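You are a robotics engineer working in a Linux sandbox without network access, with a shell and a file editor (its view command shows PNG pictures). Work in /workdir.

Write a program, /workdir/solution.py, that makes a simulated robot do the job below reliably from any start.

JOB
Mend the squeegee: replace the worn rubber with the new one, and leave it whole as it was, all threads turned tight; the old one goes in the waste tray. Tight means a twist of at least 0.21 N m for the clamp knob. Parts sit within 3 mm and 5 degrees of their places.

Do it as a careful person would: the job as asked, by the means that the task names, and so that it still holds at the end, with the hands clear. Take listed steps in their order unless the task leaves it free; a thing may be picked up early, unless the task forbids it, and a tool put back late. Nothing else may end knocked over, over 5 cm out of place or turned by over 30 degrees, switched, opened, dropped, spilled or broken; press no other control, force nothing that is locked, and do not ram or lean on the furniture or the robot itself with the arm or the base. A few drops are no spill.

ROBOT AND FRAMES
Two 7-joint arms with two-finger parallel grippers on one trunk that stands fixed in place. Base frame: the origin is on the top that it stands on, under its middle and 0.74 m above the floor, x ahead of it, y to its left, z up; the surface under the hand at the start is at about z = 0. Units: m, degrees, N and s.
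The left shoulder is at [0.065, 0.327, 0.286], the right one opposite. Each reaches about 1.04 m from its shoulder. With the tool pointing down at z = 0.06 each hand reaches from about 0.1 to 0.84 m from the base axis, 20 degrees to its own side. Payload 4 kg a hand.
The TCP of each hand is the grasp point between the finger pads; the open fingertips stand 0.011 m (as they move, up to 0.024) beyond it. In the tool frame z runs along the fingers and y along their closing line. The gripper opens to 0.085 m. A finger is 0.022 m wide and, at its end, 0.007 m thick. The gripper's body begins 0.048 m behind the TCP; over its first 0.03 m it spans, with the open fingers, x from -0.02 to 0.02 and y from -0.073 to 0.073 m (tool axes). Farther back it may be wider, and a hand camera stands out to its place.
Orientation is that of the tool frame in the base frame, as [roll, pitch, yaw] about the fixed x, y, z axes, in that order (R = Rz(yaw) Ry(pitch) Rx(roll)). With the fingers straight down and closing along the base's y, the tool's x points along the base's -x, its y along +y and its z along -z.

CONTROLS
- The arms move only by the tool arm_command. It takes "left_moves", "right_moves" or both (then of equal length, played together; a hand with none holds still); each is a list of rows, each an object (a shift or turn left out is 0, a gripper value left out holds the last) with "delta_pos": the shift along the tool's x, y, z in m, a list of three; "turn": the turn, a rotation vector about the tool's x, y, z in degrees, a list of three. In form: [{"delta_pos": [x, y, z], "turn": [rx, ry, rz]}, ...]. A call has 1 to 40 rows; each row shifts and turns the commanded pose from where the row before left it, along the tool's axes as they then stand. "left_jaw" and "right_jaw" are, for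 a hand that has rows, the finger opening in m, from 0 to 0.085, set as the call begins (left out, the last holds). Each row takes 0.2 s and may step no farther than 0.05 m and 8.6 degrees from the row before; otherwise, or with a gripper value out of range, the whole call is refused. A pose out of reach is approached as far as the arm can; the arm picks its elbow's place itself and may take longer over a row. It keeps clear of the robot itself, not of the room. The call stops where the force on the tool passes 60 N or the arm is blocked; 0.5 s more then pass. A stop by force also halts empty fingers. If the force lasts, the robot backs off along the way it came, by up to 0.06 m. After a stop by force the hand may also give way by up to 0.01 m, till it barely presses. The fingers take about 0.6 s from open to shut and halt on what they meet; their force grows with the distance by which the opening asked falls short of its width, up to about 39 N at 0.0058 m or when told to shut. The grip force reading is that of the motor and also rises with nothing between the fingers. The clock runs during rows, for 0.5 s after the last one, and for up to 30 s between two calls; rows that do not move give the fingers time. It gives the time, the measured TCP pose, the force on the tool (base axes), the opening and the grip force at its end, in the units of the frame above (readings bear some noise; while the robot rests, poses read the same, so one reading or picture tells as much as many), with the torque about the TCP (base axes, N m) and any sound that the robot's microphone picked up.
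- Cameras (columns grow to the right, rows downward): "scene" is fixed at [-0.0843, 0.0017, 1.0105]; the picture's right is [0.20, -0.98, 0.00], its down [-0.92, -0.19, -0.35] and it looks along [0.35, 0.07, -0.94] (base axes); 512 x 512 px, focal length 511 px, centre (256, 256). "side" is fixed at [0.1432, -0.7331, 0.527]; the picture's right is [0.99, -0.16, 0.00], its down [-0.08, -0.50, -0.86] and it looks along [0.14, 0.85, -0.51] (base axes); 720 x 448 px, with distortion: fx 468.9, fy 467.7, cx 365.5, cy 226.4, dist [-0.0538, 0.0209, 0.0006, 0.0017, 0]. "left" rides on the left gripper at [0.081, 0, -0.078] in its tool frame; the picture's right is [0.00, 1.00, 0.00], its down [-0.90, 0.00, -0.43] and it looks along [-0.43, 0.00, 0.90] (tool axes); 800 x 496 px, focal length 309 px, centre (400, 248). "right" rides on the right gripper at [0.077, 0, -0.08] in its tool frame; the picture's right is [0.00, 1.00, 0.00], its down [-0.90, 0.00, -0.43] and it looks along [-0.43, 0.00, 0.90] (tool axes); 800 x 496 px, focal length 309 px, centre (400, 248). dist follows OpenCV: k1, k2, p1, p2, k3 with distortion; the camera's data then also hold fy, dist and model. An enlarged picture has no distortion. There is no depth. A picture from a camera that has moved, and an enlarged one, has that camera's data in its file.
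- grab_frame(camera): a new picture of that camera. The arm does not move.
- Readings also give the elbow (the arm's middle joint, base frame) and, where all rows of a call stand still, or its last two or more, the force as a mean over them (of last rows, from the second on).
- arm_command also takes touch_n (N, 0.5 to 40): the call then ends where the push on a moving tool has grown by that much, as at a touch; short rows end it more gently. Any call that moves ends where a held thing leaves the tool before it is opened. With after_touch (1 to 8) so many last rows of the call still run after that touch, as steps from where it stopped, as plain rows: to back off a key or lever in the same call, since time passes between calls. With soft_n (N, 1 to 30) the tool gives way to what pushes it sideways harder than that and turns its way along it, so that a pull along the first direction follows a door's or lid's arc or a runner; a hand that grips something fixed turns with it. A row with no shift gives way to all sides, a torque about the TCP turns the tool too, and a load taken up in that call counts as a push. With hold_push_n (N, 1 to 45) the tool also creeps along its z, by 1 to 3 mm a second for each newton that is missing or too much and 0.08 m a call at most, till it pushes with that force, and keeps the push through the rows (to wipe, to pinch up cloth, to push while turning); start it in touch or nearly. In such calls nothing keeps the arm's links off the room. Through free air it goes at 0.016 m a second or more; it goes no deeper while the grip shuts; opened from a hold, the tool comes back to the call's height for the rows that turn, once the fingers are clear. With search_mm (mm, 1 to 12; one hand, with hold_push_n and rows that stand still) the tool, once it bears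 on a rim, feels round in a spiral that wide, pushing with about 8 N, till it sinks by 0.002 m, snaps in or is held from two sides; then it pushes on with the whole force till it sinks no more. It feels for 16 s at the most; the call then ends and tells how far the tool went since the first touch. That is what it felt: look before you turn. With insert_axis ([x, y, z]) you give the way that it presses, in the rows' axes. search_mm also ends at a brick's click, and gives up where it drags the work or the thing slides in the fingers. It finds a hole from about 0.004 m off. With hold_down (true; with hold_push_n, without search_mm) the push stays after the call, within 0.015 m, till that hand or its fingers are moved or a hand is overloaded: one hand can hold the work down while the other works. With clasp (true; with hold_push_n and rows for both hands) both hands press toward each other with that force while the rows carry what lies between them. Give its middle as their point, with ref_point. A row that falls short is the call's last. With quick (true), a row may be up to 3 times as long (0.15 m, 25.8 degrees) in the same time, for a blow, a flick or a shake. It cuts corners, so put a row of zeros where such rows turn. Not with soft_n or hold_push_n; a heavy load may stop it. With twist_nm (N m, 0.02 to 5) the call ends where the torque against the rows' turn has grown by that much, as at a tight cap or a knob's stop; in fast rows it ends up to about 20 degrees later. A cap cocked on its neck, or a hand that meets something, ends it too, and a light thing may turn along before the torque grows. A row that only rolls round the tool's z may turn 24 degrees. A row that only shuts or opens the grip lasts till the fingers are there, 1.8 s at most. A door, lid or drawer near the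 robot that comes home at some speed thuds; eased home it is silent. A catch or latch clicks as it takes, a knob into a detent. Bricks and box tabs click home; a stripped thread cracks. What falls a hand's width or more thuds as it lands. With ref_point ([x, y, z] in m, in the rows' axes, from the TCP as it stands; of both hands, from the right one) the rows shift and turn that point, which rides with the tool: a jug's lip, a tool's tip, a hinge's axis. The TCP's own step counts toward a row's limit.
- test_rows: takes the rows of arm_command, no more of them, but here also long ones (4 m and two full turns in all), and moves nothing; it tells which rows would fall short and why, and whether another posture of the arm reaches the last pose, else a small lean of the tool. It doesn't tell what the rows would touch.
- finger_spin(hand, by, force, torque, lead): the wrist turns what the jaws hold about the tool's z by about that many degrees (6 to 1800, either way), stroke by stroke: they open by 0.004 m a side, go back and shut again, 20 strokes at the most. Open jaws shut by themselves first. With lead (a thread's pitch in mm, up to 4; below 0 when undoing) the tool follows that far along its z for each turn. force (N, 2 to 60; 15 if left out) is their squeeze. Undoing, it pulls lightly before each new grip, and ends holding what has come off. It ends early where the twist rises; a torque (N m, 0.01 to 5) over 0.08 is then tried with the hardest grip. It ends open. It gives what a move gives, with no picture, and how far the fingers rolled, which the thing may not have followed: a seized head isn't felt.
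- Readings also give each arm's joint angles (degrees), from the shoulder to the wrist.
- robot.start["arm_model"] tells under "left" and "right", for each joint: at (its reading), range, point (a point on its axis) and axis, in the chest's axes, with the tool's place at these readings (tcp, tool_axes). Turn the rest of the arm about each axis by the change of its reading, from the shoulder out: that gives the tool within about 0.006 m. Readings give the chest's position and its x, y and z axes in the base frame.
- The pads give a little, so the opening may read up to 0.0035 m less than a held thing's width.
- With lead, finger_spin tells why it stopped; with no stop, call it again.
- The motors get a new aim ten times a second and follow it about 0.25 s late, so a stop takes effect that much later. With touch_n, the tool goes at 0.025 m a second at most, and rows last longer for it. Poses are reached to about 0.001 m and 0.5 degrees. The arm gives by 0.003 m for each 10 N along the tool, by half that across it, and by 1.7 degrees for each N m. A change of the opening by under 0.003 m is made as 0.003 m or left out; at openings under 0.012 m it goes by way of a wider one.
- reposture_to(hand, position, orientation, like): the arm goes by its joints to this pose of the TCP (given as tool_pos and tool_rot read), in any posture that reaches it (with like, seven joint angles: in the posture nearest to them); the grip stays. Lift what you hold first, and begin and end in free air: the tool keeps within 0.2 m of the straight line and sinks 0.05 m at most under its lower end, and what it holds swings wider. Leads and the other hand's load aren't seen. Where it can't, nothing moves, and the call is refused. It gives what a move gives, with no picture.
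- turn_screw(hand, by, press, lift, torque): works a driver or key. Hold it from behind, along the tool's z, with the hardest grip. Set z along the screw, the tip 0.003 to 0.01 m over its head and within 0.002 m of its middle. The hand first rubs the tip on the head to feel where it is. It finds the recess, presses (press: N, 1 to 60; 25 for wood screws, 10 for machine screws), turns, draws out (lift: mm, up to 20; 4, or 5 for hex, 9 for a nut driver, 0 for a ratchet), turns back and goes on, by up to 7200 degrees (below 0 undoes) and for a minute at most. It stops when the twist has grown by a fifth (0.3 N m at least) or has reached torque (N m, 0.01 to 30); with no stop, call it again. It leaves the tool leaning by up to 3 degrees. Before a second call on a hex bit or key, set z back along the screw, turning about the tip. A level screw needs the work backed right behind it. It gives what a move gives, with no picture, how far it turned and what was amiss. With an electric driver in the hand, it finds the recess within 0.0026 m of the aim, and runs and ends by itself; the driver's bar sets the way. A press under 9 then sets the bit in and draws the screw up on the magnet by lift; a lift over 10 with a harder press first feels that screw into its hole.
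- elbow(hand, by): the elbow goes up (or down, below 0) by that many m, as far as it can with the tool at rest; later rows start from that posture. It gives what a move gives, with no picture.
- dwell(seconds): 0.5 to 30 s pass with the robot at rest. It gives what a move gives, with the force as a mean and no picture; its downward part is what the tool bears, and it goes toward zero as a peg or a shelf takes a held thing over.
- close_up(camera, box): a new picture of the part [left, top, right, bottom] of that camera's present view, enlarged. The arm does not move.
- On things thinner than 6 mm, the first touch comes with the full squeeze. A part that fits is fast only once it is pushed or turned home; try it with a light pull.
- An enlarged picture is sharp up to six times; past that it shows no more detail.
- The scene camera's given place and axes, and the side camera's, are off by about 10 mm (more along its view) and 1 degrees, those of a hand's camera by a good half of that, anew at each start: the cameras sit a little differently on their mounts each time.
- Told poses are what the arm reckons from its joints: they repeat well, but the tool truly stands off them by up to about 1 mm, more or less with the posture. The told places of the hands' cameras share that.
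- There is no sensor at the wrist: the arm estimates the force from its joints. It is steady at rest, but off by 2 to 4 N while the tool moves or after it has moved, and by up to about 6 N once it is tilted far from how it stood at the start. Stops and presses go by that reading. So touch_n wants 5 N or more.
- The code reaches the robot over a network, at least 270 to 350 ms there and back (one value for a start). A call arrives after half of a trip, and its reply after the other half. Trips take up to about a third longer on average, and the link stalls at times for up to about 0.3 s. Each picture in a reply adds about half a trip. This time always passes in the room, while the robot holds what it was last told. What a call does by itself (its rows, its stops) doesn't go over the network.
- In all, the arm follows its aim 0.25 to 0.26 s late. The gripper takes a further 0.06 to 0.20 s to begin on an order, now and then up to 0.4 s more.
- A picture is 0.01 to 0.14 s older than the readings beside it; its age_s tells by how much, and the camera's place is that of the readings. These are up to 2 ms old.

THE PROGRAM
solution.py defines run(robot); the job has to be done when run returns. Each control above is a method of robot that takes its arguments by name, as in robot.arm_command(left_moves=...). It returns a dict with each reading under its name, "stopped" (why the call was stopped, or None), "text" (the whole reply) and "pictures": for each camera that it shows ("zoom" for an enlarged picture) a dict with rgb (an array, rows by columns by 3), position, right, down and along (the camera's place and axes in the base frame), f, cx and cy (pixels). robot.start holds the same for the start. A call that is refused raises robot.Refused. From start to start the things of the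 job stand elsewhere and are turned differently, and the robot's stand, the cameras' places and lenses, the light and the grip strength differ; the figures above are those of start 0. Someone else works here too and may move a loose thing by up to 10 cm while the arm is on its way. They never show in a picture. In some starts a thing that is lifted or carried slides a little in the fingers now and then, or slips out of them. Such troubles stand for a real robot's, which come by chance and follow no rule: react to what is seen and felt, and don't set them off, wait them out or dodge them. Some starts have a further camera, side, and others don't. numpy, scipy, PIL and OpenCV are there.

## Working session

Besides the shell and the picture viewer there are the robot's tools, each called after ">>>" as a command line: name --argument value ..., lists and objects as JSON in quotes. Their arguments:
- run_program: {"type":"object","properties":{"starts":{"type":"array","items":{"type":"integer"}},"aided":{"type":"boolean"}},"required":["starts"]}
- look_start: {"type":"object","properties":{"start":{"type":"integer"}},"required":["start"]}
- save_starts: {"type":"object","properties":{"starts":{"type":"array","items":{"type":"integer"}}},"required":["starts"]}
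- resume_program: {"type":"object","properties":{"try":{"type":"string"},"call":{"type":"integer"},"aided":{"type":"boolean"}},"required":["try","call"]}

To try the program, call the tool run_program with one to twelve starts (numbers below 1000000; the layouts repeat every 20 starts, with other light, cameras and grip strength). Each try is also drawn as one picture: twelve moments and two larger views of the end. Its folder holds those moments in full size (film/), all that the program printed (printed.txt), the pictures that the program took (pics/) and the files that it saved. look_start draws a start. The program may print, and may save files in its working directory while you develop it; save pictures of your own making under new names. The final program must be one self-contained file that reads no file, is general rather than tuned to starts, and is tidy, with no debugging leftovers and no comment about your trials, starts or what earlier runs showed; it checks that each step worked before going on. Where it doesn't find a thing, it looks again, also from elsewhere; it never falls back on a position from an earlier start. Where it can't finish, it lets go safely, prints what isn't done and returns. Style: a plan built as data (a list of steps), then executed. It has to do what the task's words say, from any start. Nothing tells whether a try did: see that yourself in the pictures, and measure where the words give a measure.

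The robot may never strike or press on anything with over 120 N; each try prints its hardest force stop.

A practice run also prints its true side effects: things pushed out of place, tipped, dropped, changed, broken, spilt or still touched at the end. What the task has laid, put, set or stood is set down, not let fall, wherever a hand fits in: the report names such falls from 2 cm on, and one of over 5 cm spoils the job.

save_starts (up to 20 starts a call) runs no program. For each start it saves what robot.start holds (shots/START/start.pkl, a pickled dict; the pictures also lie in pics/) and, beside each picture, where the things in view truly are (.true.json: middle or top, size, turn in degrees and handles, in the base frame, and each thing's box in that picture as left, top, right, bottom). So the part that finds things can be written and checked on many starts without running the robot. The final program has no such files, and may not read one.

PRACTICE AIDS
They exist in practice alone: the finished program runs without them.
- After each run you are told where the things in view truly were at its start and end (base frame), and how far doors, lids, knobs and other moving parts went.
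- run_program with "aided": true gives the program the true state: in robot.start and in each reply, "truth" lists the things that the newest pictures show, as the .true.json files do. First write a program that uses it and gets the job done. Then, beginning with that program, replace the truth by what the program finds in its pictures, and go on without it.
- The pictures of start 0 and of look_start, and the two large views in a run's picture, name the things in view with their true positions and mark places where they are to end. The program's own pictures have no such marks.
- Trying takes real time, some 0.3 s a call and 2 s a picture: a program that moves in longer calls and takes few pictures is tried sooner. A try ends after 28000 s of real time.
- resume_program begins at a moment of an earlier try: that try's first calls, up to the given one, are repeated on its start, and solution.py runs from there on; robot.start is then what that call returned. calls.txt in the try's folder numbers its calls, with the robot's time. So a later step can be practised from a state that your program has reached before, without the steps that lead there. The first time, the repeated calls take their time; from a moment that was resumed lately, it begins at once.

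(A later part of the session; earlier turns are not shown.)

```bash
cd /workdir && cat src/d_job.py
```

```text
# ------------------------------------------------------------------------------------ handling

HOVER, LOOK_Z, CLEARANCE = 0.055, 0.18, 0.01
NUDGES = ((0, 0), (0, 0), (1, 0), (-1, 0), (0, 1), (0, -1))

Transfer = namedtuple("Transfer", "cost hand tilt take put goal")


class Part:
    """A loose slab: where it was last seen and, while it is held, where it sits in the tool.

    It is askew unless it is known to lie flat, with its top at one of its usual levels.
    """

    def __init__(self, shape, grip=None, seats=()):
        self.name, self.shape, self.grip, self.seats = shape.name, shape, grip, seats
        self.place = self.in_tool = None
        self.askew = False
        self.body = np.array(list(product(np.linspace(-0.5, 0.5, int(shape.length / 0.012) + 2) * shape.length,
                                          np.linspace(-0.5, 0.5, 5) * shape.width, (0, -shape.thickness))))

    def levels(self):
        return self.shape.thickness, *self.seats

    def level_of(self, place):
        """The usual level at which it lies flat if it is at this place, or None."""
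        level = min(self.levels(), key=lambda level: abs(level - place.p[2]))
        highest = place.points(self.body)[:, 2].max()
        return level if level - 0.006 < place.p[2] and highest < level + 0.0035 + self.shape.fray / 2 else None

    def boxes(self):
        points = self.place.points(self.body)
        top = Place(at(points.mean(axis=0), points[:, 2].max()), self.place.yaw)
        block = [Box(top.backed(BLOCK.thickness), BLOCK.length, BLOCK.width)] if self.shape is BAR else []
        return [Box(top, self.shape.length, self.shape.width)] + block

    def tilts(self):
        """The tilts of the tool with which it may be taken and put down."""
        return [(tilt, tilt) for tilt in (0, 10, 20, 28, 35)]

    def yaws(self, place):
        return wrap(place.yaw, 180) + np.arange(-360, 361, 180)

    def grasp(self, place, yaw, tilt):
        """The tool's pose that holds it at a place."""
        place, lean = place.headed(yaw), np.radians(tilt)
        rise = fingertip(self.grip.width) * np.cos(lean) + 0.011 * np.sin(lean) - self.grip.depth
        return place._replace(p=place.point(-self.grip.aside, 0, rise), pitch=place.pitch + tilt)

    def tips(self, opening):
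        """The outer corners of the fingertips, in the tool's frame."""
        half = opening / 2 + 0.007
        return np.array(list(product((-0.011, 0.011), (-half, half), (-fingertip(self.grip.width),))))

    def aim(self, pose, goal):
        """The tool's pose, near this one, that brings it to a goal as it sits in the fingers."""
        return goal.headed(pose.yaw + self.in_tool.yaw).carrying(self.in_tool.inverse())

    def is_in(self, hand):
        return abs(hand.opening - self.grip.width) < 0.005

    def lies_at(self, goal):
        turn = wrap(self.place.yaw - goal.yaw, 360 if self.shape is BAR else 180)
        return not self.askew and np.linalg.norm(self.place.p - goal.p) < 0.003 and (self.shape is KNOB or abs(turn) < 3)


class Knob(Part):
    """A clamp knob. It stands upright, or it has tumbled onto its side (pitch 90) or its head (180)."""

    def __init__(self, name, stud_x):
        super().__init__(KNOB, KNOB_GRIP)
        self.name, self.stud_x = name, stud_x
        self.wound = THREAD_ANGLE

    def top_on_stud(self):
        return np.interp(self.wound, (0, THREAD_ANGLE), (KNOB_LOOSE_TOP, KNOB_TOP))

    def wind(self, angle):
        self.wound = np.clip(self.wound + angle, 0, THREAD_ANGLE)
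        self.place = Place(at(self.place.p, self.top_on_stud()), 0.0)

    def levels(self):
        return KNOB.thickness, self.top_on_stud()

    def tilts(self):
        """A tumbled knob is rolled over by about a quarter turn on its way."""
        return [(tilt, 65) for tilt in (-25, -15, -5)] if self.place.slope > 45 else [(0, 0)]

    def yaws(self, place):
        if 45 < place.slope < 135:
            return wrap(place.yaw + 180) + np.arange(-360, 361, 360)
        return np.arange(-400, 401, 20)

    def grasp(self, place, yaw, tilt):
        yaw = place.headed(yaw).yaw if 45 < place.slope < 135 else yaw
        beyond = self.grip.depth - KNOB_HEAD / 2 if tilt == 0 else 0.003
        return Place(place.point(0, 0, -KNOB_HEAD / 2), yaw, tilt).backed(fingertip(self.grip.width) - beyond)

    def aim(self, pose, goal):
        return pose.shifted(goal.point(0, 0, -KNOB_HEAD / 2) - pose.carrying(self.in_tool).point(0, 0, -KNOB_HEAD / 2))


class Bench:
    """Two hands and what they know of the things on the bench: finding, reaching and carrying."""

    def __init__(self, robot):
        self.robot = robot
        self.both = [Hand(robot, "right"), Hand(robot, "left")]
        self.hands, self.hand, self.held = [], None, None
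        self.holder = self.rest = self.scene = None
        self.scene_error = np.zeros(3)
        self.knobs = [Knob("first knob", -STUD_X), Knob("second knob", STUD_X)]
        self.bar = Part(BAR, BAR_GRIP, [BAR_TOP])
        self.worn = Part(WORN_RUBBER, RUBBER_GRIP, [SLOT_TOP, TRAY_FLOOR + WORN_RUBBER.thickness])
        self.new = Part(NEW_RUBBER, RUBBER_GRIP, [SLOT_TOP, REST.thickness + NEW_RUBBER.thickness])
        self.tray = Part(TRAY)

    def on_holder(self, x, y, z):
        return Place(self.holder.point(x, y, z), self.holder.yaw)

    def on_stud(self, knob, z=None):
        return self.on_holder(knob.stud_x, STUD_Y, z or knob.top_on_stud())

    def boxes(self, but):
        """All that stands on the bench but for one part; the fixture's plate comes first."""
        boxes = [Box(self.on_holder(x, y, top), *size) for x, y, top, *size in FIXTURE_BOXES] + [self.rest]
        return boxes + [box for part in (*self.knobs, self.bar, self.worn, self.new, self.tray)
                        if part is not but for box in part.boxes()]

    def on_fixture(self, part):
        return self.boxes(part)[0].gap(part.place.p) == 0

    # Choosing

    def retire(self):
        """Take the working hand out of the way."""
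        if self.hand:
            self.hand.retire(self.hand.side * 75)
        self.hand = None

    def use(self, hand):
        if hand is not self.hand:
            self.retire()
        self.hand = hand

    def choose(self, transfers, sweeps=(0, 0)):
        """Take up the easiest transfer whose poses its arm confirms; a sweep is a stroke at one of them."""
        ranked = sorted((t for t in transfers if np.isfinite(t.cost)), key=lambda t: t.cost + 1.5 * (t.hand is not self.hand))
        for hand in dict.fromkeys(t.hand for t in ranked):
            self.use(hand)
            options = [t for t in ranked if t.hand is hand]
            while options:
                best = options[0]
                poses = [best.take, best.take.turned(sweeps[0]), best.put, best.put.turned(sweeps[1])]
                if hand.can_reach(poses):
                    return best
                bad = best.put if hand.can_reach(poses[:2]) else best.take
                options = [t for t in options if t.take is not bad and t.put is not bad]
        raise Trouble("no hand reaches there")

    def crowding(self, part, pose, boxes):
        """How near a grasp comes to other things, and to the leaflet behind the fixture."""
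        body = pose.points(GRIPPER)
        if headroom(body, boxes, 0.008).min() < 0.004:
            return np.inf
        x, y, z = self.holder.local(body).T
        behind = np.max(y[(np.abs(x) < 0.2) & (z < 0.28)] - 0.085, initial=0)
        return (behind / 0.01) ** 2 + 6 * (headroom(pose.points(part.tips(part.grip.opening)), boxes, 0.003).min() < 0)

    def stances(self, hand, part, place, tilt, sweep=0):
        """The grasps of a part at a place, as (cost, pose)."""
        found, boxes = [], self.boxes(part)
        for yaw in part.yaws(place):
            pose = part.grasp(place, yaw, tilt)
            poses = [pose.turned(angle) for angle in {0, sweep / 2, sweep}]
            strain = max(hand.strain(each) for each in poses + [pose.shifted(0.1 * UP)])
            if np.isfinite(strain):
                found.append((strain + max(self.crowding(part, each, boxes) for each in poses), pose))
        return found

    def plan_transfer(self, part, goals, sweeps=(0, 0)):
        """Choose the hand, the grasp and one of the goals, given as (cost, place)."""
        transfers = []
        for hand, (rank, (tilt, last_tilt)) in product(self.hands, enumerate(part.tilts())):
            takes = self.stances(hand, part, part.place, tilt, sweeps[0])
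            for goal_cost, goal in goals if takes else ():
                for (first, take), (second, put) in product(takes, self.stances(hand, part, goal, last_tilt, sweeps[1])):
                    turn = put.yaw - take.yaw - sweeps[0]
                    if part.shape is not BAR or abs(wrap(turn - goal.yaw + part.place.yaw)) < 90:
                        way = rank + abs(turn) / 60 + abs(take.yaw - hand.pose.yaw) / 400
                        transfers.append(Transfer(goal_cost + first + second + way, hand, tilt, take, put, goal))
        return self.choose(transfers, sweeps)

    def free_spots(self, part):
        """Clear places on the bench before the fixture, as (cost, place), the best first."""
        taken, feet = self.boxes(part), [at(hand.shoulder, 0) for hand in self.both]
        ground = ConvexHull(np.vstack([box.corners for box in taken] + feet)[:, :2]).equations
        taken += [Box(Place(foot, 0), 0.14, 0.14) for foot in feet] + [Box(Place(np.zeros(3), 0), 0.13, 0.1)]
        if part.shape is KNOB and self.on_fixture(self.bar):
            # Leave the bar its spot and the rubbers their ways.
            taken += [Box(spot, BAR.length, BAR.width) for _, spot in self.free_spots(self.bar)[:1]]
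            slot = self.holder.point(0, SLOT_Y)
            taken += [Box(Place((slot + end) / 2, heading(end - slot)), apart(slot, end), NEW_RUBBER.width)
                      for end in (self.tray.place.p, self.new.place.p)]

        centres = lattice(self.on_holder(0, -0.19, 0), 0.3, 0.15, 0.01).reshape(-1, 3)
        points = centres[:, None] + Place(np.zeros(3), self.holder.yaw).points(part.body[::2])
        room = np.min([box.gap(points).min(axis=1) for box in taken], axis=0)
        colours = np.log(self.scene.sample(points + self.scene_error) + 4)
        colours -= np.median(colours[room > 0], axis=(0, 1))
        clutter = ((np.ptp(colours, axis=-1) > 0.25) | (np.abs(colours[..., 1]) > 0.6)).mean(axis=1)
        elbow_room = np.min([np.linalg.norm(centres - foot, axis=1) for foot in [*feet, np.zeros(3)]], axis=0)
        costs = (np.linalg.norm(centres - self.holder.p, axis=1) / 0.15 + np.linalg.norm(centres - part.place.p, axis=1) / 0.15
                 + 3 * clutter + (np.maximum(0.04 - room, 0) / 0.02) ** 2 + (np.maximum(0.17 - elbow_room, 0) / 0.03) ** 2)
        costs[(centres[:, :2] @ ground[:, :2].T + ground[:, 2]).max(axis=1) > 0] = np.inf
        costs[room < (0.022 if part.shape is KNOB else 0.012)] = np.inf

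        spots = []
        while np.isfinite(costs.min()) and len(spots) < 5:
            best = centres[costs.argmin()]
            spots.append((costs.min(), Place(at(best, part.shape.thickness), self.holder.yaw)))
            costs[np.linalg.norm(centres - best, axis=1) < 0.045] = np.inf
        return spots

    # Finding

    def look_at_scene(self):
        self.scene = View(self.robot.grab_frame(camera="scene")["pictures"]["scene"])
        return self.scene

    def views_over(self, point):
        """Wide views of the hands' cameras from several sides of a point."""
        for hand in sorted(self.hands, key=lambda hand: hand is not self.hand):
            poses = [Place(at(point, 0.22), self.holder.yaw + turn) for turn in range(-450, 451, 90)]
            for pose in sorted(poses, key=lambda pose: abs(pose.yaw - hand.pose.yaw)):
                if hand.strain(pose) < 2 and self.holder.local(pose.p)[1] < 0.05:
                    self.use(hand)
                    if hand.can_reach([pose]):
                        hand.travel(pose, 0.085)
                        yield hand.look()

    def wide_views(self, near):
        """Views from over a point, of the whole scene and from before the fixture."""
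        yield from self.views_over(near)
        self.retire()
        yield self.look_at_scene()
        yield from self.views_over(self.holder.point(0, -0.1))

    def spot(self, part, view, reach):
        """Note a part's rough place if a wide view shows it; returns whether it does."""
        last = part.place
        if part.shape is KNOB:
            tops = [ring for z in (KNOB.thickness, 0.05) for ring in find_rings(view, at(last.p, z), 0.16)]
            tops += [head for head, _ in find_hubs(view, at(last.p, KNOB.thickness), 0.16)]
            found = [Place(top, 0.0) for top in tops if not self.is_other_knob(part, top, 0.025)]
        else:
            found = [place.headed(last.yaw) for place in rough_slabs(view, part.shape, last.p[2])]
        place = min(found, key=lambda place: apart(place.p, last.p), default=None)
        if place is None or apart(place.p, last.p) > reach:
            return False
        part.place, part.askew = place.shifted(-self.scene_error * (view is self.scene)), True
        return True

    def search(self, part, reach=0.25):
        """Find a part roughly, looking from one place after another."""
        if not any(self.spot(part, view, reach) for view in self.wide_views(part.place.p)):
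            raise Trouble(f"the {part.name} was not found")

    def is_other_knob(self, knob, point, distance):
        return any(apart(other.place.p, point) < distance for other in self.knobs if other is not knob)

    def side_view(self, *around):
        """A second view from a little to one side, away from the back of the fixture."""
        pose = self.hand.pose
        aside = np.copysign(0.05, -pose.axes[:, 1] @ self.holder.axes[:, 1]) * at(pose.axes[:, 1], 0)
        self.hand.move(pose.shifted(aside + 0.01 * UP), rests=2)
        view = self.hand.look(*around)
        self.hand.move(pose)
        return view

    def sight_knob(self, knob):
        """One view confirms a knob's place; if it has changed, a second one tells how it lies."""
        last = knob.place
        view = self.hand.look(last.p, 0.06)
        if knob.askew or not any(apart(ring, last.p) < 0.002 for ring in find_rings(view, last.p, 0.003)):
            found = find_knobs([view, self.side_view(last.p, 0.06)], last.p, 0.04)
            found = [place for place in found if not self.is_other_knob(knob, place.p, 0.018)]
            if not found:
                return False
            knob.place = min(found, key=lambda place: round(apart(place.p, last.p), 2))
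        knob.askew = True
        for level in knob.levels():
            if knob.place.slope < 45 and abs(knob.place.p[2] - level) < 0.0035:
                for ring in find_rings(view, view.relevel(knob.place.p, level), 0.003)[:1]:
                    knob.place, knob.askew = Place(ring, 0.0), False
        return True

    def sight_slab(self, part):
        """One view will do for a slab that lies flat; if it seems not to, a second one decides."""
        view = self.hand.look()
        place = find_slab(view, part.shape, part.place)
        if place is None:
            return self.spot(part, view, 0.15)
        if part.level_of(place) is None:
            place = fit_slab([view, self.side_view()], part.shape, place, FREE) or place
        level = part.level_of(place)
        part.place, part.askew = Place(view.relevel(place.p, level), place.yaw) if level else place, not level
        if part.shape is BAR:
            part.place = bar_heading(view, part.place)
        return True

    def sight(self, part):
        """Note the exact place of a part under the hand; returns whether it was seen."""
        return self.sight_knob(part) if part.shape is KNOB else self.sight_slab(part)

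    def locate(self, part):
        """Bring a part's place up to date; it is a trouble if it lies far from where it was."""
        last, seen = part.place, self.sight(part)
        if not seen:
            self.search(part)
        if not seen or apart(part.place.p, last.p) > 0.035 or abs(part.place.slope - last.slope) > 45:
            raise Trouble(f"the {part.name} does not lie as expected")

    def measure_holder(self, yaw):
        """Bring the squeegee's frame up to date, from the tips of its bare studs."""
        hand, tips = self.hand, []
        for knob in self.knobs:
            guess = self.on_stud(knob, STUD_TOP).p
            # One viewpoint serves for both, but a dull tip shows better from straight above.
            for point in (self.holder.point(0, STUD_Y) + 0.045 * unit(yaw), guess + 0.07 * unit(yaw), guess):
                pose = Place(at(point, LOOK_Z), yaw)
                if hand.can_reach([pose]):
                    hand.travel(pose, 0.085)
                    tip = find_stud(hand.look(guess, 0.012), guess)
                    if tip is not None:
                        tips.append(tip)
                        break
        if len(tips) == 2 and abs(apart(*tips) - 2 * STUD_X) < 0.0015:
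            self.holder = holder_from(tips)

    # Taking, carrying and putting down

    def approach(self, part, transfer):
        """Open the fingers round a part, going by what the hand sees on its way."""
        hand, pose = self.hand, transfer.take
        for _ in range(4):
            hand.travel(pose.backed(HOVER), part.grip.opening)
            self.locate(part)
            last, pose = pose, part.grasp(part.place, pose.yaw, transfer.tilt)
            if pose.near(last, 0.006, 5):
                break
        if part.askew:
            # Its height is less sure, so feel for what it lies on. The fingers lengthen as they shut.
            growth = fingertip(part.grip.width) - fingertip(part.grip.opening)
            hand.move(pose.backed(0.04))
            hand.lower(pose.backed(-0.003 - growth), 8, 0.004)
            hand.move(hand.pose.backed(0.001 + growth))
        else:
            hand.move(pose.backed(0.02), rests=2)
            if hand.lower(pose, 12, 0.005) > 0.003:
                raise Trouble(f"the fingers met something over the {part.name}")

    def seize(self, part):
        self.hand.set_jaw(0.0)
        if not part.is_in(self.hand):
            part.askew = True
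            raise Trouble(f"the fingers missed the {part.name}")
        part.in_tool = self.hand.pose.inverse().carrying(part.place)
        if part.shape is not KNOB:
            part.in_tool = part.in_tool._replace(roll=0.0)
        self.held = part
        self.see_in_hand(part, hanging=False)

    def see_in_hand(self, part, hanging=True):
        """Measure anew where a held part sits in the fingers, in which it may have slid."""
        hand = self.hand
        if not part.is_in(hand):
            raise Trouble(f"the {part.name} has slipped out")
        last, place = hand.pose.carrying(part.in_tool), None
        if part.shape is not KNOB:
            squeezed = part.shape if part.shape is BAR else part.shape._replace(width=hand.opening - 0.0005)
            place = fit_slab([hand.look()], squeezed, last, HELD)
        elif abs(hand.pose.pitch) < 3 and last.slope < 10:
            view = hand.look(last.p, 0.025)
            for ring in find_rings(view, last.p, 0.012)[:1]:
                # One view can't tell a knob that has sunk from one that is nearer the camera.
                eye, x = hand.pose.local(view.eye)[0], hand.pose.local(ring)[0]
                stretch = max((part.in_tool.p[0] - eye) / (x - eye), 1) if hanging else 1
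                place = last._replace(p=view.eye + (ring - view.eye) * stretch)
        if place and np.linalg.norm(place.p - last.p) < 0.02:
            part.in_tool = hand.pose.inverse().carrying(place)

    def carry(self, part, put):
        """Lift a held part and take it over to a pose, low over what lies on the way."""
        hand, boxes = self.hand, self.boxes(part)
        way = [hand.pose] + hand.pose.way_to(put, 0.015, 6)
        load = np.vstack([part.in_tool.points(part.body), part.tips(part.grip.width + 0.006), GRIPPER])
        heights = np.array([pose.p[2] + CLEARANCE - headroom(pose.points(load), boxes, 0.01).min() for pose in way])
        heights = np.minimum(np.maximum.accumulate(heights), np.maximum.accumulate(heights[::-1])[::-1])
        steps = np.arange(len(way))
        heights = (heights - 0.012 * np.abs(steps - steps[:, None])).max(axis=1)
        way = [pose._replace(p=at(pose.p, z)) for pose, z in zip(way, heights)]
        hand.move(way[0], step=0.008)
        hand.move(*way[1:], step=0.03)

    def set_down(self, part, put, goal):
        """Lower a held part till it bears; returns how far over its goal that was."""
        self.see_in_hand(part)
        pose = part.aim(put, goal)
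        self.hand.settle(pose.raised(max(self.hand.pose.p[2], pose.p[2] + 0.005)))
        return self.hand.lower(pose.shifted(-0.004 * UP), 5, 0.002) - 0.004

    def insert(self, part, put, goal):
        """Set a held part into a seat that it only just fits."""
        height = self.hand.pose.p[2]
        for x, y in NUDGES:
            if self.set_down(part, put, goal._replace(p=goal.point(0.0008 * x, 0.0008 * y))) < 0.003:
                return
            self.hand.move(self.hand.pose.raised(height), step=0.006)
        raise Trouble(f"the {part.name} did not go into its seat")

    def release(self, part, goal):
        """Open the fingers, draw back and see where the part lies."""
        place = self.hand.pose.carrying(part.in_tool)
        part.place, part.askew = Place(at(place.p, goal.p[2]), place.yaw), False
        self.hand.set_jaw(part.grip.opening)
        self.held = None
        self.hand.move(self.hand.pose.backed(HOVER), step=0.02)
        self.locate(part)

    def lay(self, part, put, goal):
        """Carry a held part to a goal and leave it there."""
        self.carry(part, part.aim(put, goal))
        if self.set_down(part, put, goal) > 0.012:
            raise Trouble(f"something is in the way of the {part.name}")
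        self.release(part, goal)

    def put_aside(self, part):
        """Lay a held part on a free spot, in whatever grasp it is held."""
        hand, pose = self.hand, self.hand.pose
        part.place = pose.carrying(part.in_tool)
        puts = [(cost, part.aim(pose, spot), spot) for cost, spot in self.free_spots(part)]
        transfer = self.choose([Transfer(cost + hand.strain(put), hand, None, pose, put, spot) for cost, put, spot in puts])
        self.lay(part, transfer.put, transfer.goal)

    def let_go(self):
        """After a trouble: set down what is held, open the fingers, rise and see what has become of it."""
        if self.held and self.held.is_in(self.hand):
            try:
                self.put_aside(self.held)
            except Trouble:
                if self.held and self.held.is_in(self.hand):
                    self.hand.lower(self.hand.pose._replace(p=at(self.hand.pose.p, 0.02)), 5, 0.003)
        hand, part, self.held = self.hand, self.held, None
        if part:
            place = hand.pose.carrying(part.in_tool)
            part.place, part.askew = Place(at(place.p, part.shape.thickness), place.yaw), True
        if hand and not hand.perched:
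            hand.set_jaw(part.grip.opening if part else min(hand.opening + 0.016, 0.085))
            hand.move(hand.pose.raised(TRAVEL_Z), step=0.02)
        if part and not self.sight(part):
            self.search(part)
```

```bash
cd /workdir && cat src/e_steps.py; cat build.sh; cat dev/harness.py
```

```text
# --------------------------------------------------------------------------------------- the job


class Mending(Bench):
    """The steps of the job. Each one checks its result, and may be begun again after a trouble."""

    def find_squeegee(self):
        for hand in self.both:
            hand.move(hand.pose.raised(PERCH_Z))
            attempt(self, hand.straighten)
        self.holder = find_fixture(self.look_at_scene())
        if self.holder is None:
            for hand in self.both:
                hand.retire(hand.side * min(hand.side * hand.bearing(hand.pose.p) + 25, 75))
            raise Trouble("the squeegee was not found")
        self.hands = [hand for hand in self.both if self.holder.local(hand.shoulder)[1] < 0.1] or self.both
        for hand in self.both:
            hand.retire(hand.side * 75 if hand in self.hands else 0)
        self.holder = find_fixture(self.look_at_scene()) or self.holder

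    def calibrate(self):
        """Find how each hand's camera sits on its mount, by looking at the knobs from several sides."""
        rough = self.holder
        for hand in sorted(self.hands, key=lambda hand: apart(hand.shoulder, rough.p)):
            self.use(hand)
            yaws = rough.yaw + np.arange(-540, 541, 180)
            first = min(yaws, key=lambda yaw: abs(yaw - hand.bearing(rough.p) - hand.side * 90))
            sightings = []
            for turn, z, aside in ((0, 0.2, -0.03), (0, 0.11, 0), (90, 0.16, -0.03), (180, 0.11, -0.02), (180, 0.2, 0)):
                pose = Place(self.holder.point(0, aside, z), first + hand.side * turn)
                if not hand.can_reach([pose]):
                    continue
                hand.travel(pose)
                knobs = [self.on_stud(knob).p for knob in self.knobs]
                view = hand.look(knobs, 0.045)
                rings = [find_rings(view, knob, 0.045) for knob in knobs]
                sightings += [(view, index, view.pixel(found[0])) for index, found in enumerate(rings) if found]
                if all(rings) and len(sightings) == 2:
                    self.holder = holder_from([found[0] for found in rings])
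            if len(sightings) < 6:
                raise Trouble(f"the {hand.name} hand did not see the knobs")
            correction, knobs, miss = solve_mount(sightings, knobs)
            if miss > 0.001 or abs(apart(*knobs) - 2 * STUD_X) > 0.002:
                raise Trouble(f"the views of the {hand.name} hand do not agree")
            hand.correction, self.holder = correction, holder_from(knobs)

        self.scene_error = (find_fixture(self.scene) or rough).p - self.holder.p
        for knob in self.knobs:
            knob.place = self.on_stud(knob)
        self.bar.place = self.on_holder(0, BAR_Y, BAR_TOP)
        self.worn.place = self.on_holder(0, SLOT_Y, SLOT_TOP)

    def find_supplies(self):
        for part in (self.new, self.tray):
            part.place = self.on_holder(0, -0.1, part.levels()[-1])
            if not self.spot(part, self.scene, 0.6):
                self.search(part, 0.6)
        self.rest = Box(self.new.place.backed(-NEW_RUBBER.thickness), REST.length, REST.width)

    def take_off(self, knob):
        """Undo a knob and lay it aside."""
        if knob.place.slope > 45 or apart(knob.place.p, self.on_stud(knob).p) > 0.004:
            knob.wound = 0
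            return self.clear_away(knob)
        transfer = self.plan_transfer(knob, self.free_spots(knob), (STROKE, 0))
        hand = transfer.hand
        self.approach(knob, transfer)
        while knob.wound > 0 and not knob.askew:
            hand.stroke(STROKE)
            knob.wind(-STROKE)
        # The last strokes pull at the knob, for which it is taken deeper.
        hand.move(hand.pose.backed(-0.004))
        for _ in range(2 * THREAD_ANGLE // STROKE):
            reply = self.robot.finger_spin(hand=hand.name, by=-STROKE, force=30, torque=0.6, lead=-1000 * THREAD_PITCH)
            stopped = hand.read(reply)
            if stopped:
                break
            hand.roll(transfer.take.yaw - hand.pose.yaw, KNOB_GRIP.opening - 0.004)
        if "come off" not in str(stopped) or not knob.is_in(hand):
            raise Trouble(f"the {knob.name} did not come off")
        knob.wound = 0
        knob.place = Place(hand.pose.point(0, 0, KNOB_GRIP.depth - fingertip(KNOB_GRIP.width)), 0.0)
        self.seize(knob)
        self.lay_aside(knob, transfer)

    def clear_away(self, part):
        """Take a part up and lay it on a free spot."""
        transfer = self.plan_transfer(part, self.free_spots(part))
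        self.approach(part, transfer)
        self.seize(part)
        self.lay_aside(part, transfer)

    def lay_aside(self, part, transfer):
        self.lay(part, transfer.put, transfer.goal)
        if part.askew:
            raise Trouble(f"the {part.name} does not lie flat on the bench")

    def worn_is_in_tray(self):
        return self.worn.place.p[2] < 0.022 and self.tray.boxes()[0].gap(self.worn.boxes()[0].corners).max() < 0.003

    def throw_out_worn(self):
        """Lay the worn rubber in the waste tray."""
        level = TRAY_FLOOR + WORN_RUBBER.thickness
        transfer = self.plan_transfer(self.worn, [(0, self.tray.place.backed(level - TRAY.thickness))])
        self.hand.travel(transfer.put.raised(LOOK_Z), 0.085)
        self.locate(self.tray)
        if self.worn_is_in_tray():
            return
        self.approach(self.worn, transfer)
        self.seize(self.worn)
        self.lay(self.worn, transfer.put, self.tray.place.backed(level - TRAY.thickness))
        self.hand.move(self.hand.pose.raised(LOOK_Z), jaw=0.085)
        self.locate(self.tray)
        if not self.worn_is_in_tray():
            raise Trouble("the worn rubber does not lie in the tray")

    def seat(self, part, y, top):
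        """Put the new rubber or the bar in its place on the holder."""
        if part.lies_at(self.on_holder(0, y, top)):
            return
        transfer = self.plan_transfer(part, [(0, self.on_holder(0, y, top))])
        if part is self.bar and not self.on_fixture(part):
            self.measure_holder(transfer.put.yaw)
        goal, planned = self.on_holder(0, y, top), part.place
        self.approach(part, transfer)
        if part.shape is BAR and abs(wrap(part.place.yaw - planned.yaw)) > 90:
            raise Trouble("the clamp bar lies the other way round")
        self.seize(part)
        self.carry(part, part.aim(transfer.put, goal))
        self.insert(part, transfer.put, goal)
        self.release(part, goal)
        if not part.lies_at(goal):
            raise Trouble(f"the {part.name} does not lie in its seat")

    def put_on(self, knob):
        """Set a knob on its stud, down to the start of the thread."""
        if knob.lies_at(self.on_stud(knob)):
            return
        if knob.askew or self.on_fixture(knob):
            self.take_off(knob)
        goal, end = self.on_stud(knob), self.on_stud(knob, STUD_TOP - 0.001).p
        transfer = self.plan_transfer(knob, [(0, goal)], (0, -STROKE))
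        hand = transfer.hand
        hand.travel(transfer.put.backed(HOVER), KNOB_GRIP.opening)
        seen = find_stud_over_bar(hand.look(end, 0.012), end)
        if seen is not None:
            goal = goal._replace(p=at(seen, KNOB_LOOSE_TOP))
        self.approach(knob, transfer)
        self.seize(knob)
        self.carry(knob, knob.aim(transfer.put, goal))
        if self.set_down(knob, transfer.put, goal) > 0.003:
            hand.play([STILL] * 3, hold_push_n=8, search_mm=3)
            if np.linalg.norm(hand.pose.carrying(knob.in_tool).p - goal.p) > 0.0045:
                raise Trouble(f"the {knob.name} did not go onto its stud")
        self.release(knob, goal)
        if not knob.lies_at(self.on_stud(knob)):
            raise Trouble(f"the {knob.name} does not sit on its stud")

    def turn_tight(self, knob):
        """Run a knob down its thread in quick strokes, then tighten it in small, measured turns."""
        self.put_on(knob)
        transfer = self.choose([Transfer(cost + abs(pose.yaw - hand.pose.yaw) / 400, hand, 0, pose, pose, None)
                                for hand in self.hands for cost, pose in self.stances(hand, knob, knob.place, 0, -STROKE)],
                               (-STROKE, 0))
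        hand = transfer.hand
        self.approach(knob, transfer)
        if knob.askew:
            raise Trouble(f"the {knob.name} has not followed its thread")
        while knob.wound < THREAD_ANGLE - STROKE:
            hand.idle_twists.append(hand.stroke(-STROKE))
            knob.wind(STROKE)
        self.tighten(knob)
        hand.set_jaw(KNOB_GRIP.opening)
        hand.move(hand.pose.backed(HOVER), step=0.02)
        self.locate(knob)
        if not knob.lies_at(self.on_stud(knob, KNOB_TOP)):
            raise Trouble(f"the {knob.name} has not come down on the bar")

    def tighten(self, knob):
        """Turn till the twist, averaged over several readings, has risen well over what counts as tight."""
        hand = self.hand
        idle, best = np.median(hand.idle_twists), 0.0
        angles, twists = [-60.0] * 8 + [0.0], [idle] * 9
        knob.wind(STROKE)
        for stroke in range(1, 7):
            hand.set_jaw(0.0)
            while angles[-1] < stroke * STROKE:
                # The reading drifts, so it is also compared with that of a little earlier.
                base = max(idle, np.mean([twist for angle, twist in zip(angles, twists) if -70 <= angle - angles[-1] <= -30] or idle))
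                best = max(best, np.mean(twists[-8:]) - base)
                if best > 1.6 * TIGHT_NM or np.mean(twists[-8:]) - idle > 2.3 * TIGHT_NM:
                    return
                angle = 6.0 if np.mean(twists[-3:]) - base < 0.5 * TIGHT_NM else 1.5
                hand.roll(-angle, rise=-THREAD_PITCH * angle / 360)
                angles.append(angles[-1] + angle)
                twists.append(hand.twist)
            if stroke > 1 and best > 1.3 * TIGHT_NM:
                return
            hand.roll(STROKE, KNOB_GRIP.opening - 0.004)
        raise Trouble(f"the {knob.name} does not get tight")


Step = namedtuple("Step", "aim action arguments", defaults=((),))
ATTEMPTS = 12


def make_plan(job):
    first, second = job.knobs
    return [
        Step("find the squeegee", job.find_squeegee),
        Step("calibrate the hands' cameras", job.calibrate),
        Step("find the new rubber and the waste tray", job.find_supplies),
        Step("take off the first knob", job.take_off, [first]),
        Step("take off the second knob", job.take_off, [second]),
        Step("lift off the clamp bar", job.clear_away, [job.bar]),
        Step("lay the worn rubber in the waste tray", job.throw_out_worn),
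        Step("lay the new rubber in the holder", job.seat, [job.new, SLOT_Y, SLOT_TOP]),
        Step("put the clamp bar back", job.seat, [job.bar, BAR_Y, BAR_TOP]),
        Step("put the first knob on", job.put_on, [first]),
        Step("turn the first knob tight", job.turn_tight, [first]),
        Step("put the second knob on", job.put_on, [second]),
        Step("turn the second knob tight", job.turn_tight, [second]),
        Step("take the hands clear", job.retire),
    ]


def attempt(job, action, *arguments):
    """Whether an action went through."""
    try:
        action(*arguments)
        return True
    except (Trouble, job.robot.Refused) as trouble:
        print(f"   {trouble}")
        return False


def perform(job, step):
    """Carry out a step, beginning it again after each trouble."""
    for _ in range(ATTEMPTS):
        if attempt(job, step.action, *step.arguments):
            return True
        attempt(job, job.let_go)
    return False


def run(robot):
    job = Mending(robot)
    plan = make_plan(job)
    for index, step in enumerate(plan):
        print(f"{index + 1}. {step.aim}")
        if not perform(job, step):
            attempt(job, job.retire)
            print("Not done: " + "; ".join(rest.aim for rest in plan[index:]))
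            return
    print("The squeegee is mended.")
#!/bin/bash
# build.sh [dev [state-file|-] [test-file]]
cd /workdir; cat src/a_parts.py src/b_vision.py src/c_motion.py src/d_job.py src/e_steps.py > solution.py
[ "$1" = dev ] && cat dev/harness.py >> solution.py
[ -n "$2" ] && [ "$2" != - ] && echo "_RESUME = '$(base64 -w0 $2)'" >> solution.py
[ -n "$3" ] && cat $3 >> solution.py
python3 -m py_compile solution.py && wc -l solution.py


# ==== DEV HARNESS ====
import time as _time, pickle as _pickle, traceback as _tb, builtins as _b, io as _io, zlib as _zlib, base64 as _b64
np.set_printoptions(precision=1, suppress=True, linewidth=200)
_log = open('log.txt', 'w')
_S = dict(t=0, truth={}, n=0, step=0)
_RESUME = None
_TEST = None
def L(*a):
    _b.print(f"[{_S['t']:.0f} #{_S['n']}]", *a, file=_log, flush=True)
def print(*a):
    L('##', *a)
    if str(a[0]).startswith(('  ', 'Not', 'The')): _b.print(f"[{_S['t']:.0f} s, step {_S['step']}]", *a)
def _truth(part, place):
    name = 'clamp knob' if part.shape is KNOB else part.name
    ts = _S['truth'].get(name)
    return ts and min(ts, key=lambda t: apart(t['centre'], place.p))
def _err(part, place=None):
    place = place or part.place
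    t = _truth(part, place)
    s = f"{part.name} at {place.p * 1e3} ypr {place.yaw:.1f} {place.pitch:.1f} {place.roll:.1f}" + ' ASKEW' * part.askew
    c = place.point(0, 0, {KNOB: -.0105, BAR: .0055, TRAY: -.015}.get(part.shape, -.005))
    return s if not t else s + f" ERR {(c - t['centre']) * 1e3} {wrap(place.yaw - t['yaw'], 180):.1f} tilt {t.get('tilt')}"
class _Robot:
    def __init__(s, r): s.r, s.start, s.Refused = r, r.start, r.Refused
    def __getattr__(s, name):
        def call(**k):
            try: rep = getattr(s.r, name)(**k)
            except s.r.Refused as e:
                L('REFUSED', name, e); raise
            _S['n'] += 1; _S['t'] = rep.get('t', _S['t']); _S['j'] = {h: [round(a) for a in rep.get(h + '_joint angles', [])] or _S.get('j', {}).get(h) for h in ('left', 'right')}
            if rep.get('truth'):
                for n in {t['name'] for t in rep['truth']}: _S['truth'][n] = [t for t in rep['truth'] if t['name'] == n and 'centre' in t]
            extra = ' | '.join(l for l in rep['text'].split('\n') if not l.startswith(('t:', 'left_', 'right_', 'chest', 'left joints', 'right joints')))
            extra = extra.replace("the force on the tool changed by as much as was asked; the commanded pose now lies on the row's line, as far along as the tool got", 'touch')
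            if extra and name not in ('grab_frame', 'close_up') and 'every row is in reach' not in extra: L('  >', name, extra[:260])
            return rep
        return call
def _wrap(cls, name, after):
    old = getattr(cls, name)
    def new(self, *a, **k):
        r = old(self, *a, **k)
        try: after(self, r, *a, **k)
        except Exception as e: L('log error', name, repr(e))
        return r
    setattr(cls, name, new)
def _save(hand, view, *a, **k):
    keep = dict(view.__dict__); keep['rgb'] = view.rgb.astype(np.uint8); keep['tool'] = (tuple(view.tool[0]), view.tool[1])
    _pickle.dump(dict(view=keep, truth=_S['truth'], around=a), open(f"w{_S['n']:04d}.pkl", 'wb'))
_holder = lambda s: (s.holder.p * 1e3, f'{s.holder.yaw:.2f}', [(t['centre'], t['yaw']) for t in _S['truth'].get('squeegee holder', [])])
_off = lambda h, pose: ((h.pose.p - pose.p) * 1e3, np.subtract(h.pose[1:], pose[1:]))
_wrap(Hand, 'look', _save)
_wrap(Hand, 'settle', lambda h, r, pose: L('  settle', *_off(h, pose)))
_wrap(Hand, 'lower', lambda h, r, pose, *a: L('  lower', *_off(h, pose), _S['j'][h.name]))
_wrap(Bench, 'sight', lambda s, r, part: L('  sight', _err(part) if r else part.name + ' NONE'))
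_wrap(Bench, 'spot', lambda s, r, part, *a: L('  spot', _err(part) if r else part.name + ' NONE'))
_wrap(Bench, 'see_in_hand', lambda s, r, part, **k: L(f'  in hand w={s.hand.opening}', part.in_tool.p * 1e3, np.array(part.in_tool[1:]), _err(part, s.hand.pose.carrying(part.in_tool))))
_wrap(Bench, 'choose', lambda s, r, *a: L(f'  choose {r.hand.name} cost {r.cost:.1f}', *[(np.round(p.p * 1e3).tolist(), *[round(float(v)) for v in p[1:]]) for p in (r.take, r.put)]))
_wrap(Bench, 'measure_holder', lambda s, r, *a: L('  holder', *_holder(s)))
_wrap(Mending, 'calibrate', lambda s, r: L('  cal', *_holder(s), [h.correction * 1e3 for h in s.hands], s.scene_error * 1e3))
_wrap(Hand, 'retire', lambda h, r, b: L('  retired', h.name, _S['j'][h.name]))
_wrap(Hand, 'straighten', lambda h, r: L('  straightened', h.name, _S['j'][h.name]))
_old_stud2 = find_stud_over_bar
def find_stud_over_bar(view, near, *a):
    r = _old_stud2(view, near, *a); L('  stud', *([None] if r is None else (r * 1e3, (r - near) * 1e3))); return r
_old_stud = find_stud
def find_stud(view, near, *a):
    r = _old_stud(view, near, *a); L('  stud', *([None] if r is None else (r * 1e3, (r - near) * 1e3))); return r
_old_roll = Hand.roll
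def _roll(h, angle, jaw=None, rise=0.0):
    _old_roll(h, angle, jaw, rise)
    if jaw is None or jaw == 0:
        ks = _S['truth'].get('clamp knob'); k = ks and min(ks, key=lambda t: apart(t['centre'], h.pose.p))
        _S.setdefault('rolls', []).append((round(angle, 1), h.twist, h.opening, k and k['yaw']))
Hand.roll = _roll
def _rolls(s, r, *a):
    L('  rolls', ' '.join(f'{a:g}:{t:.2f}:{w * 1e3:.1f}:{y}' for a, t, w, y in _S.pop('rolls', [])))
_wrap(Mending, 'tighten', _rolls); _wrap(Mending, 'take_off', _rolls)
class _P(_pickle.Pickler):
    def persistent_id(s, o):
        if isinstance(o, _Robot): return ('robot',)
        if isinstance(o, (type, Slab, Grip)):
            for k, v in globals().items():
                if v is o and not k.startswith('_'): return ('g', k)
class _U(_pickle.Unpickler):
    def persistent_load(s, i): return _S['robot'] if i[0] == 'robot' else globals()[i[1]]
def _dump(job):
    f = _io.BytesIO(); rgb = job.scene and job.scene.rgb
    if job.scene: job.scene.rgb = rgb.astype(np.uint8)
    _P(f).dump((job, _S['step'], _S['n']))
    if job.scene: job.scene.rgb = rgb
    open(f"state{_S['n']:04d}.z", 'wb').write(_zlib.compress(f.getvalue()))
_old_attempt = attempt
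def attempt(job, action, *arguments):
    if action.__name__ not in ('let_go', 'straighten'): _dump(job); L('  state', _S['step'], action.__name__)
    return _old_attempt(job, action, *arguments)
_old_perform = perform
def perform(job, step):
    _S['step'] += 1
    return _old_perform(job, step)
_run = run
def run(robot):
    t0 = _time.time(); _S['robot'] = robot = _Robot(robot)
    try:
        if _RESUME:
            job, step, _S['n'] = _U(_io.BytesIO(_zlib.decompress(_b64.b64decode(_RESUME)))).load()
            job.scene.rgb = job.scene.rgb.astype(np.float32); _S['step'] = step - 1
            if _TEST: _TEST(job)
            else:
                for s in make_plan(job)[step - 1:]:
                    print(s.aim)
                    if not perform(job, s): print('Not done', s.aim); break
        elif _TEST: _TEST(Mending(robot))
        else: _run(robot)
    except Exception:
        L(_tb.format_exc()); _b.print(_tb.format_exc())
    _b.print('real', round(_time.time() - t0), 'robot', _S['t'])
```

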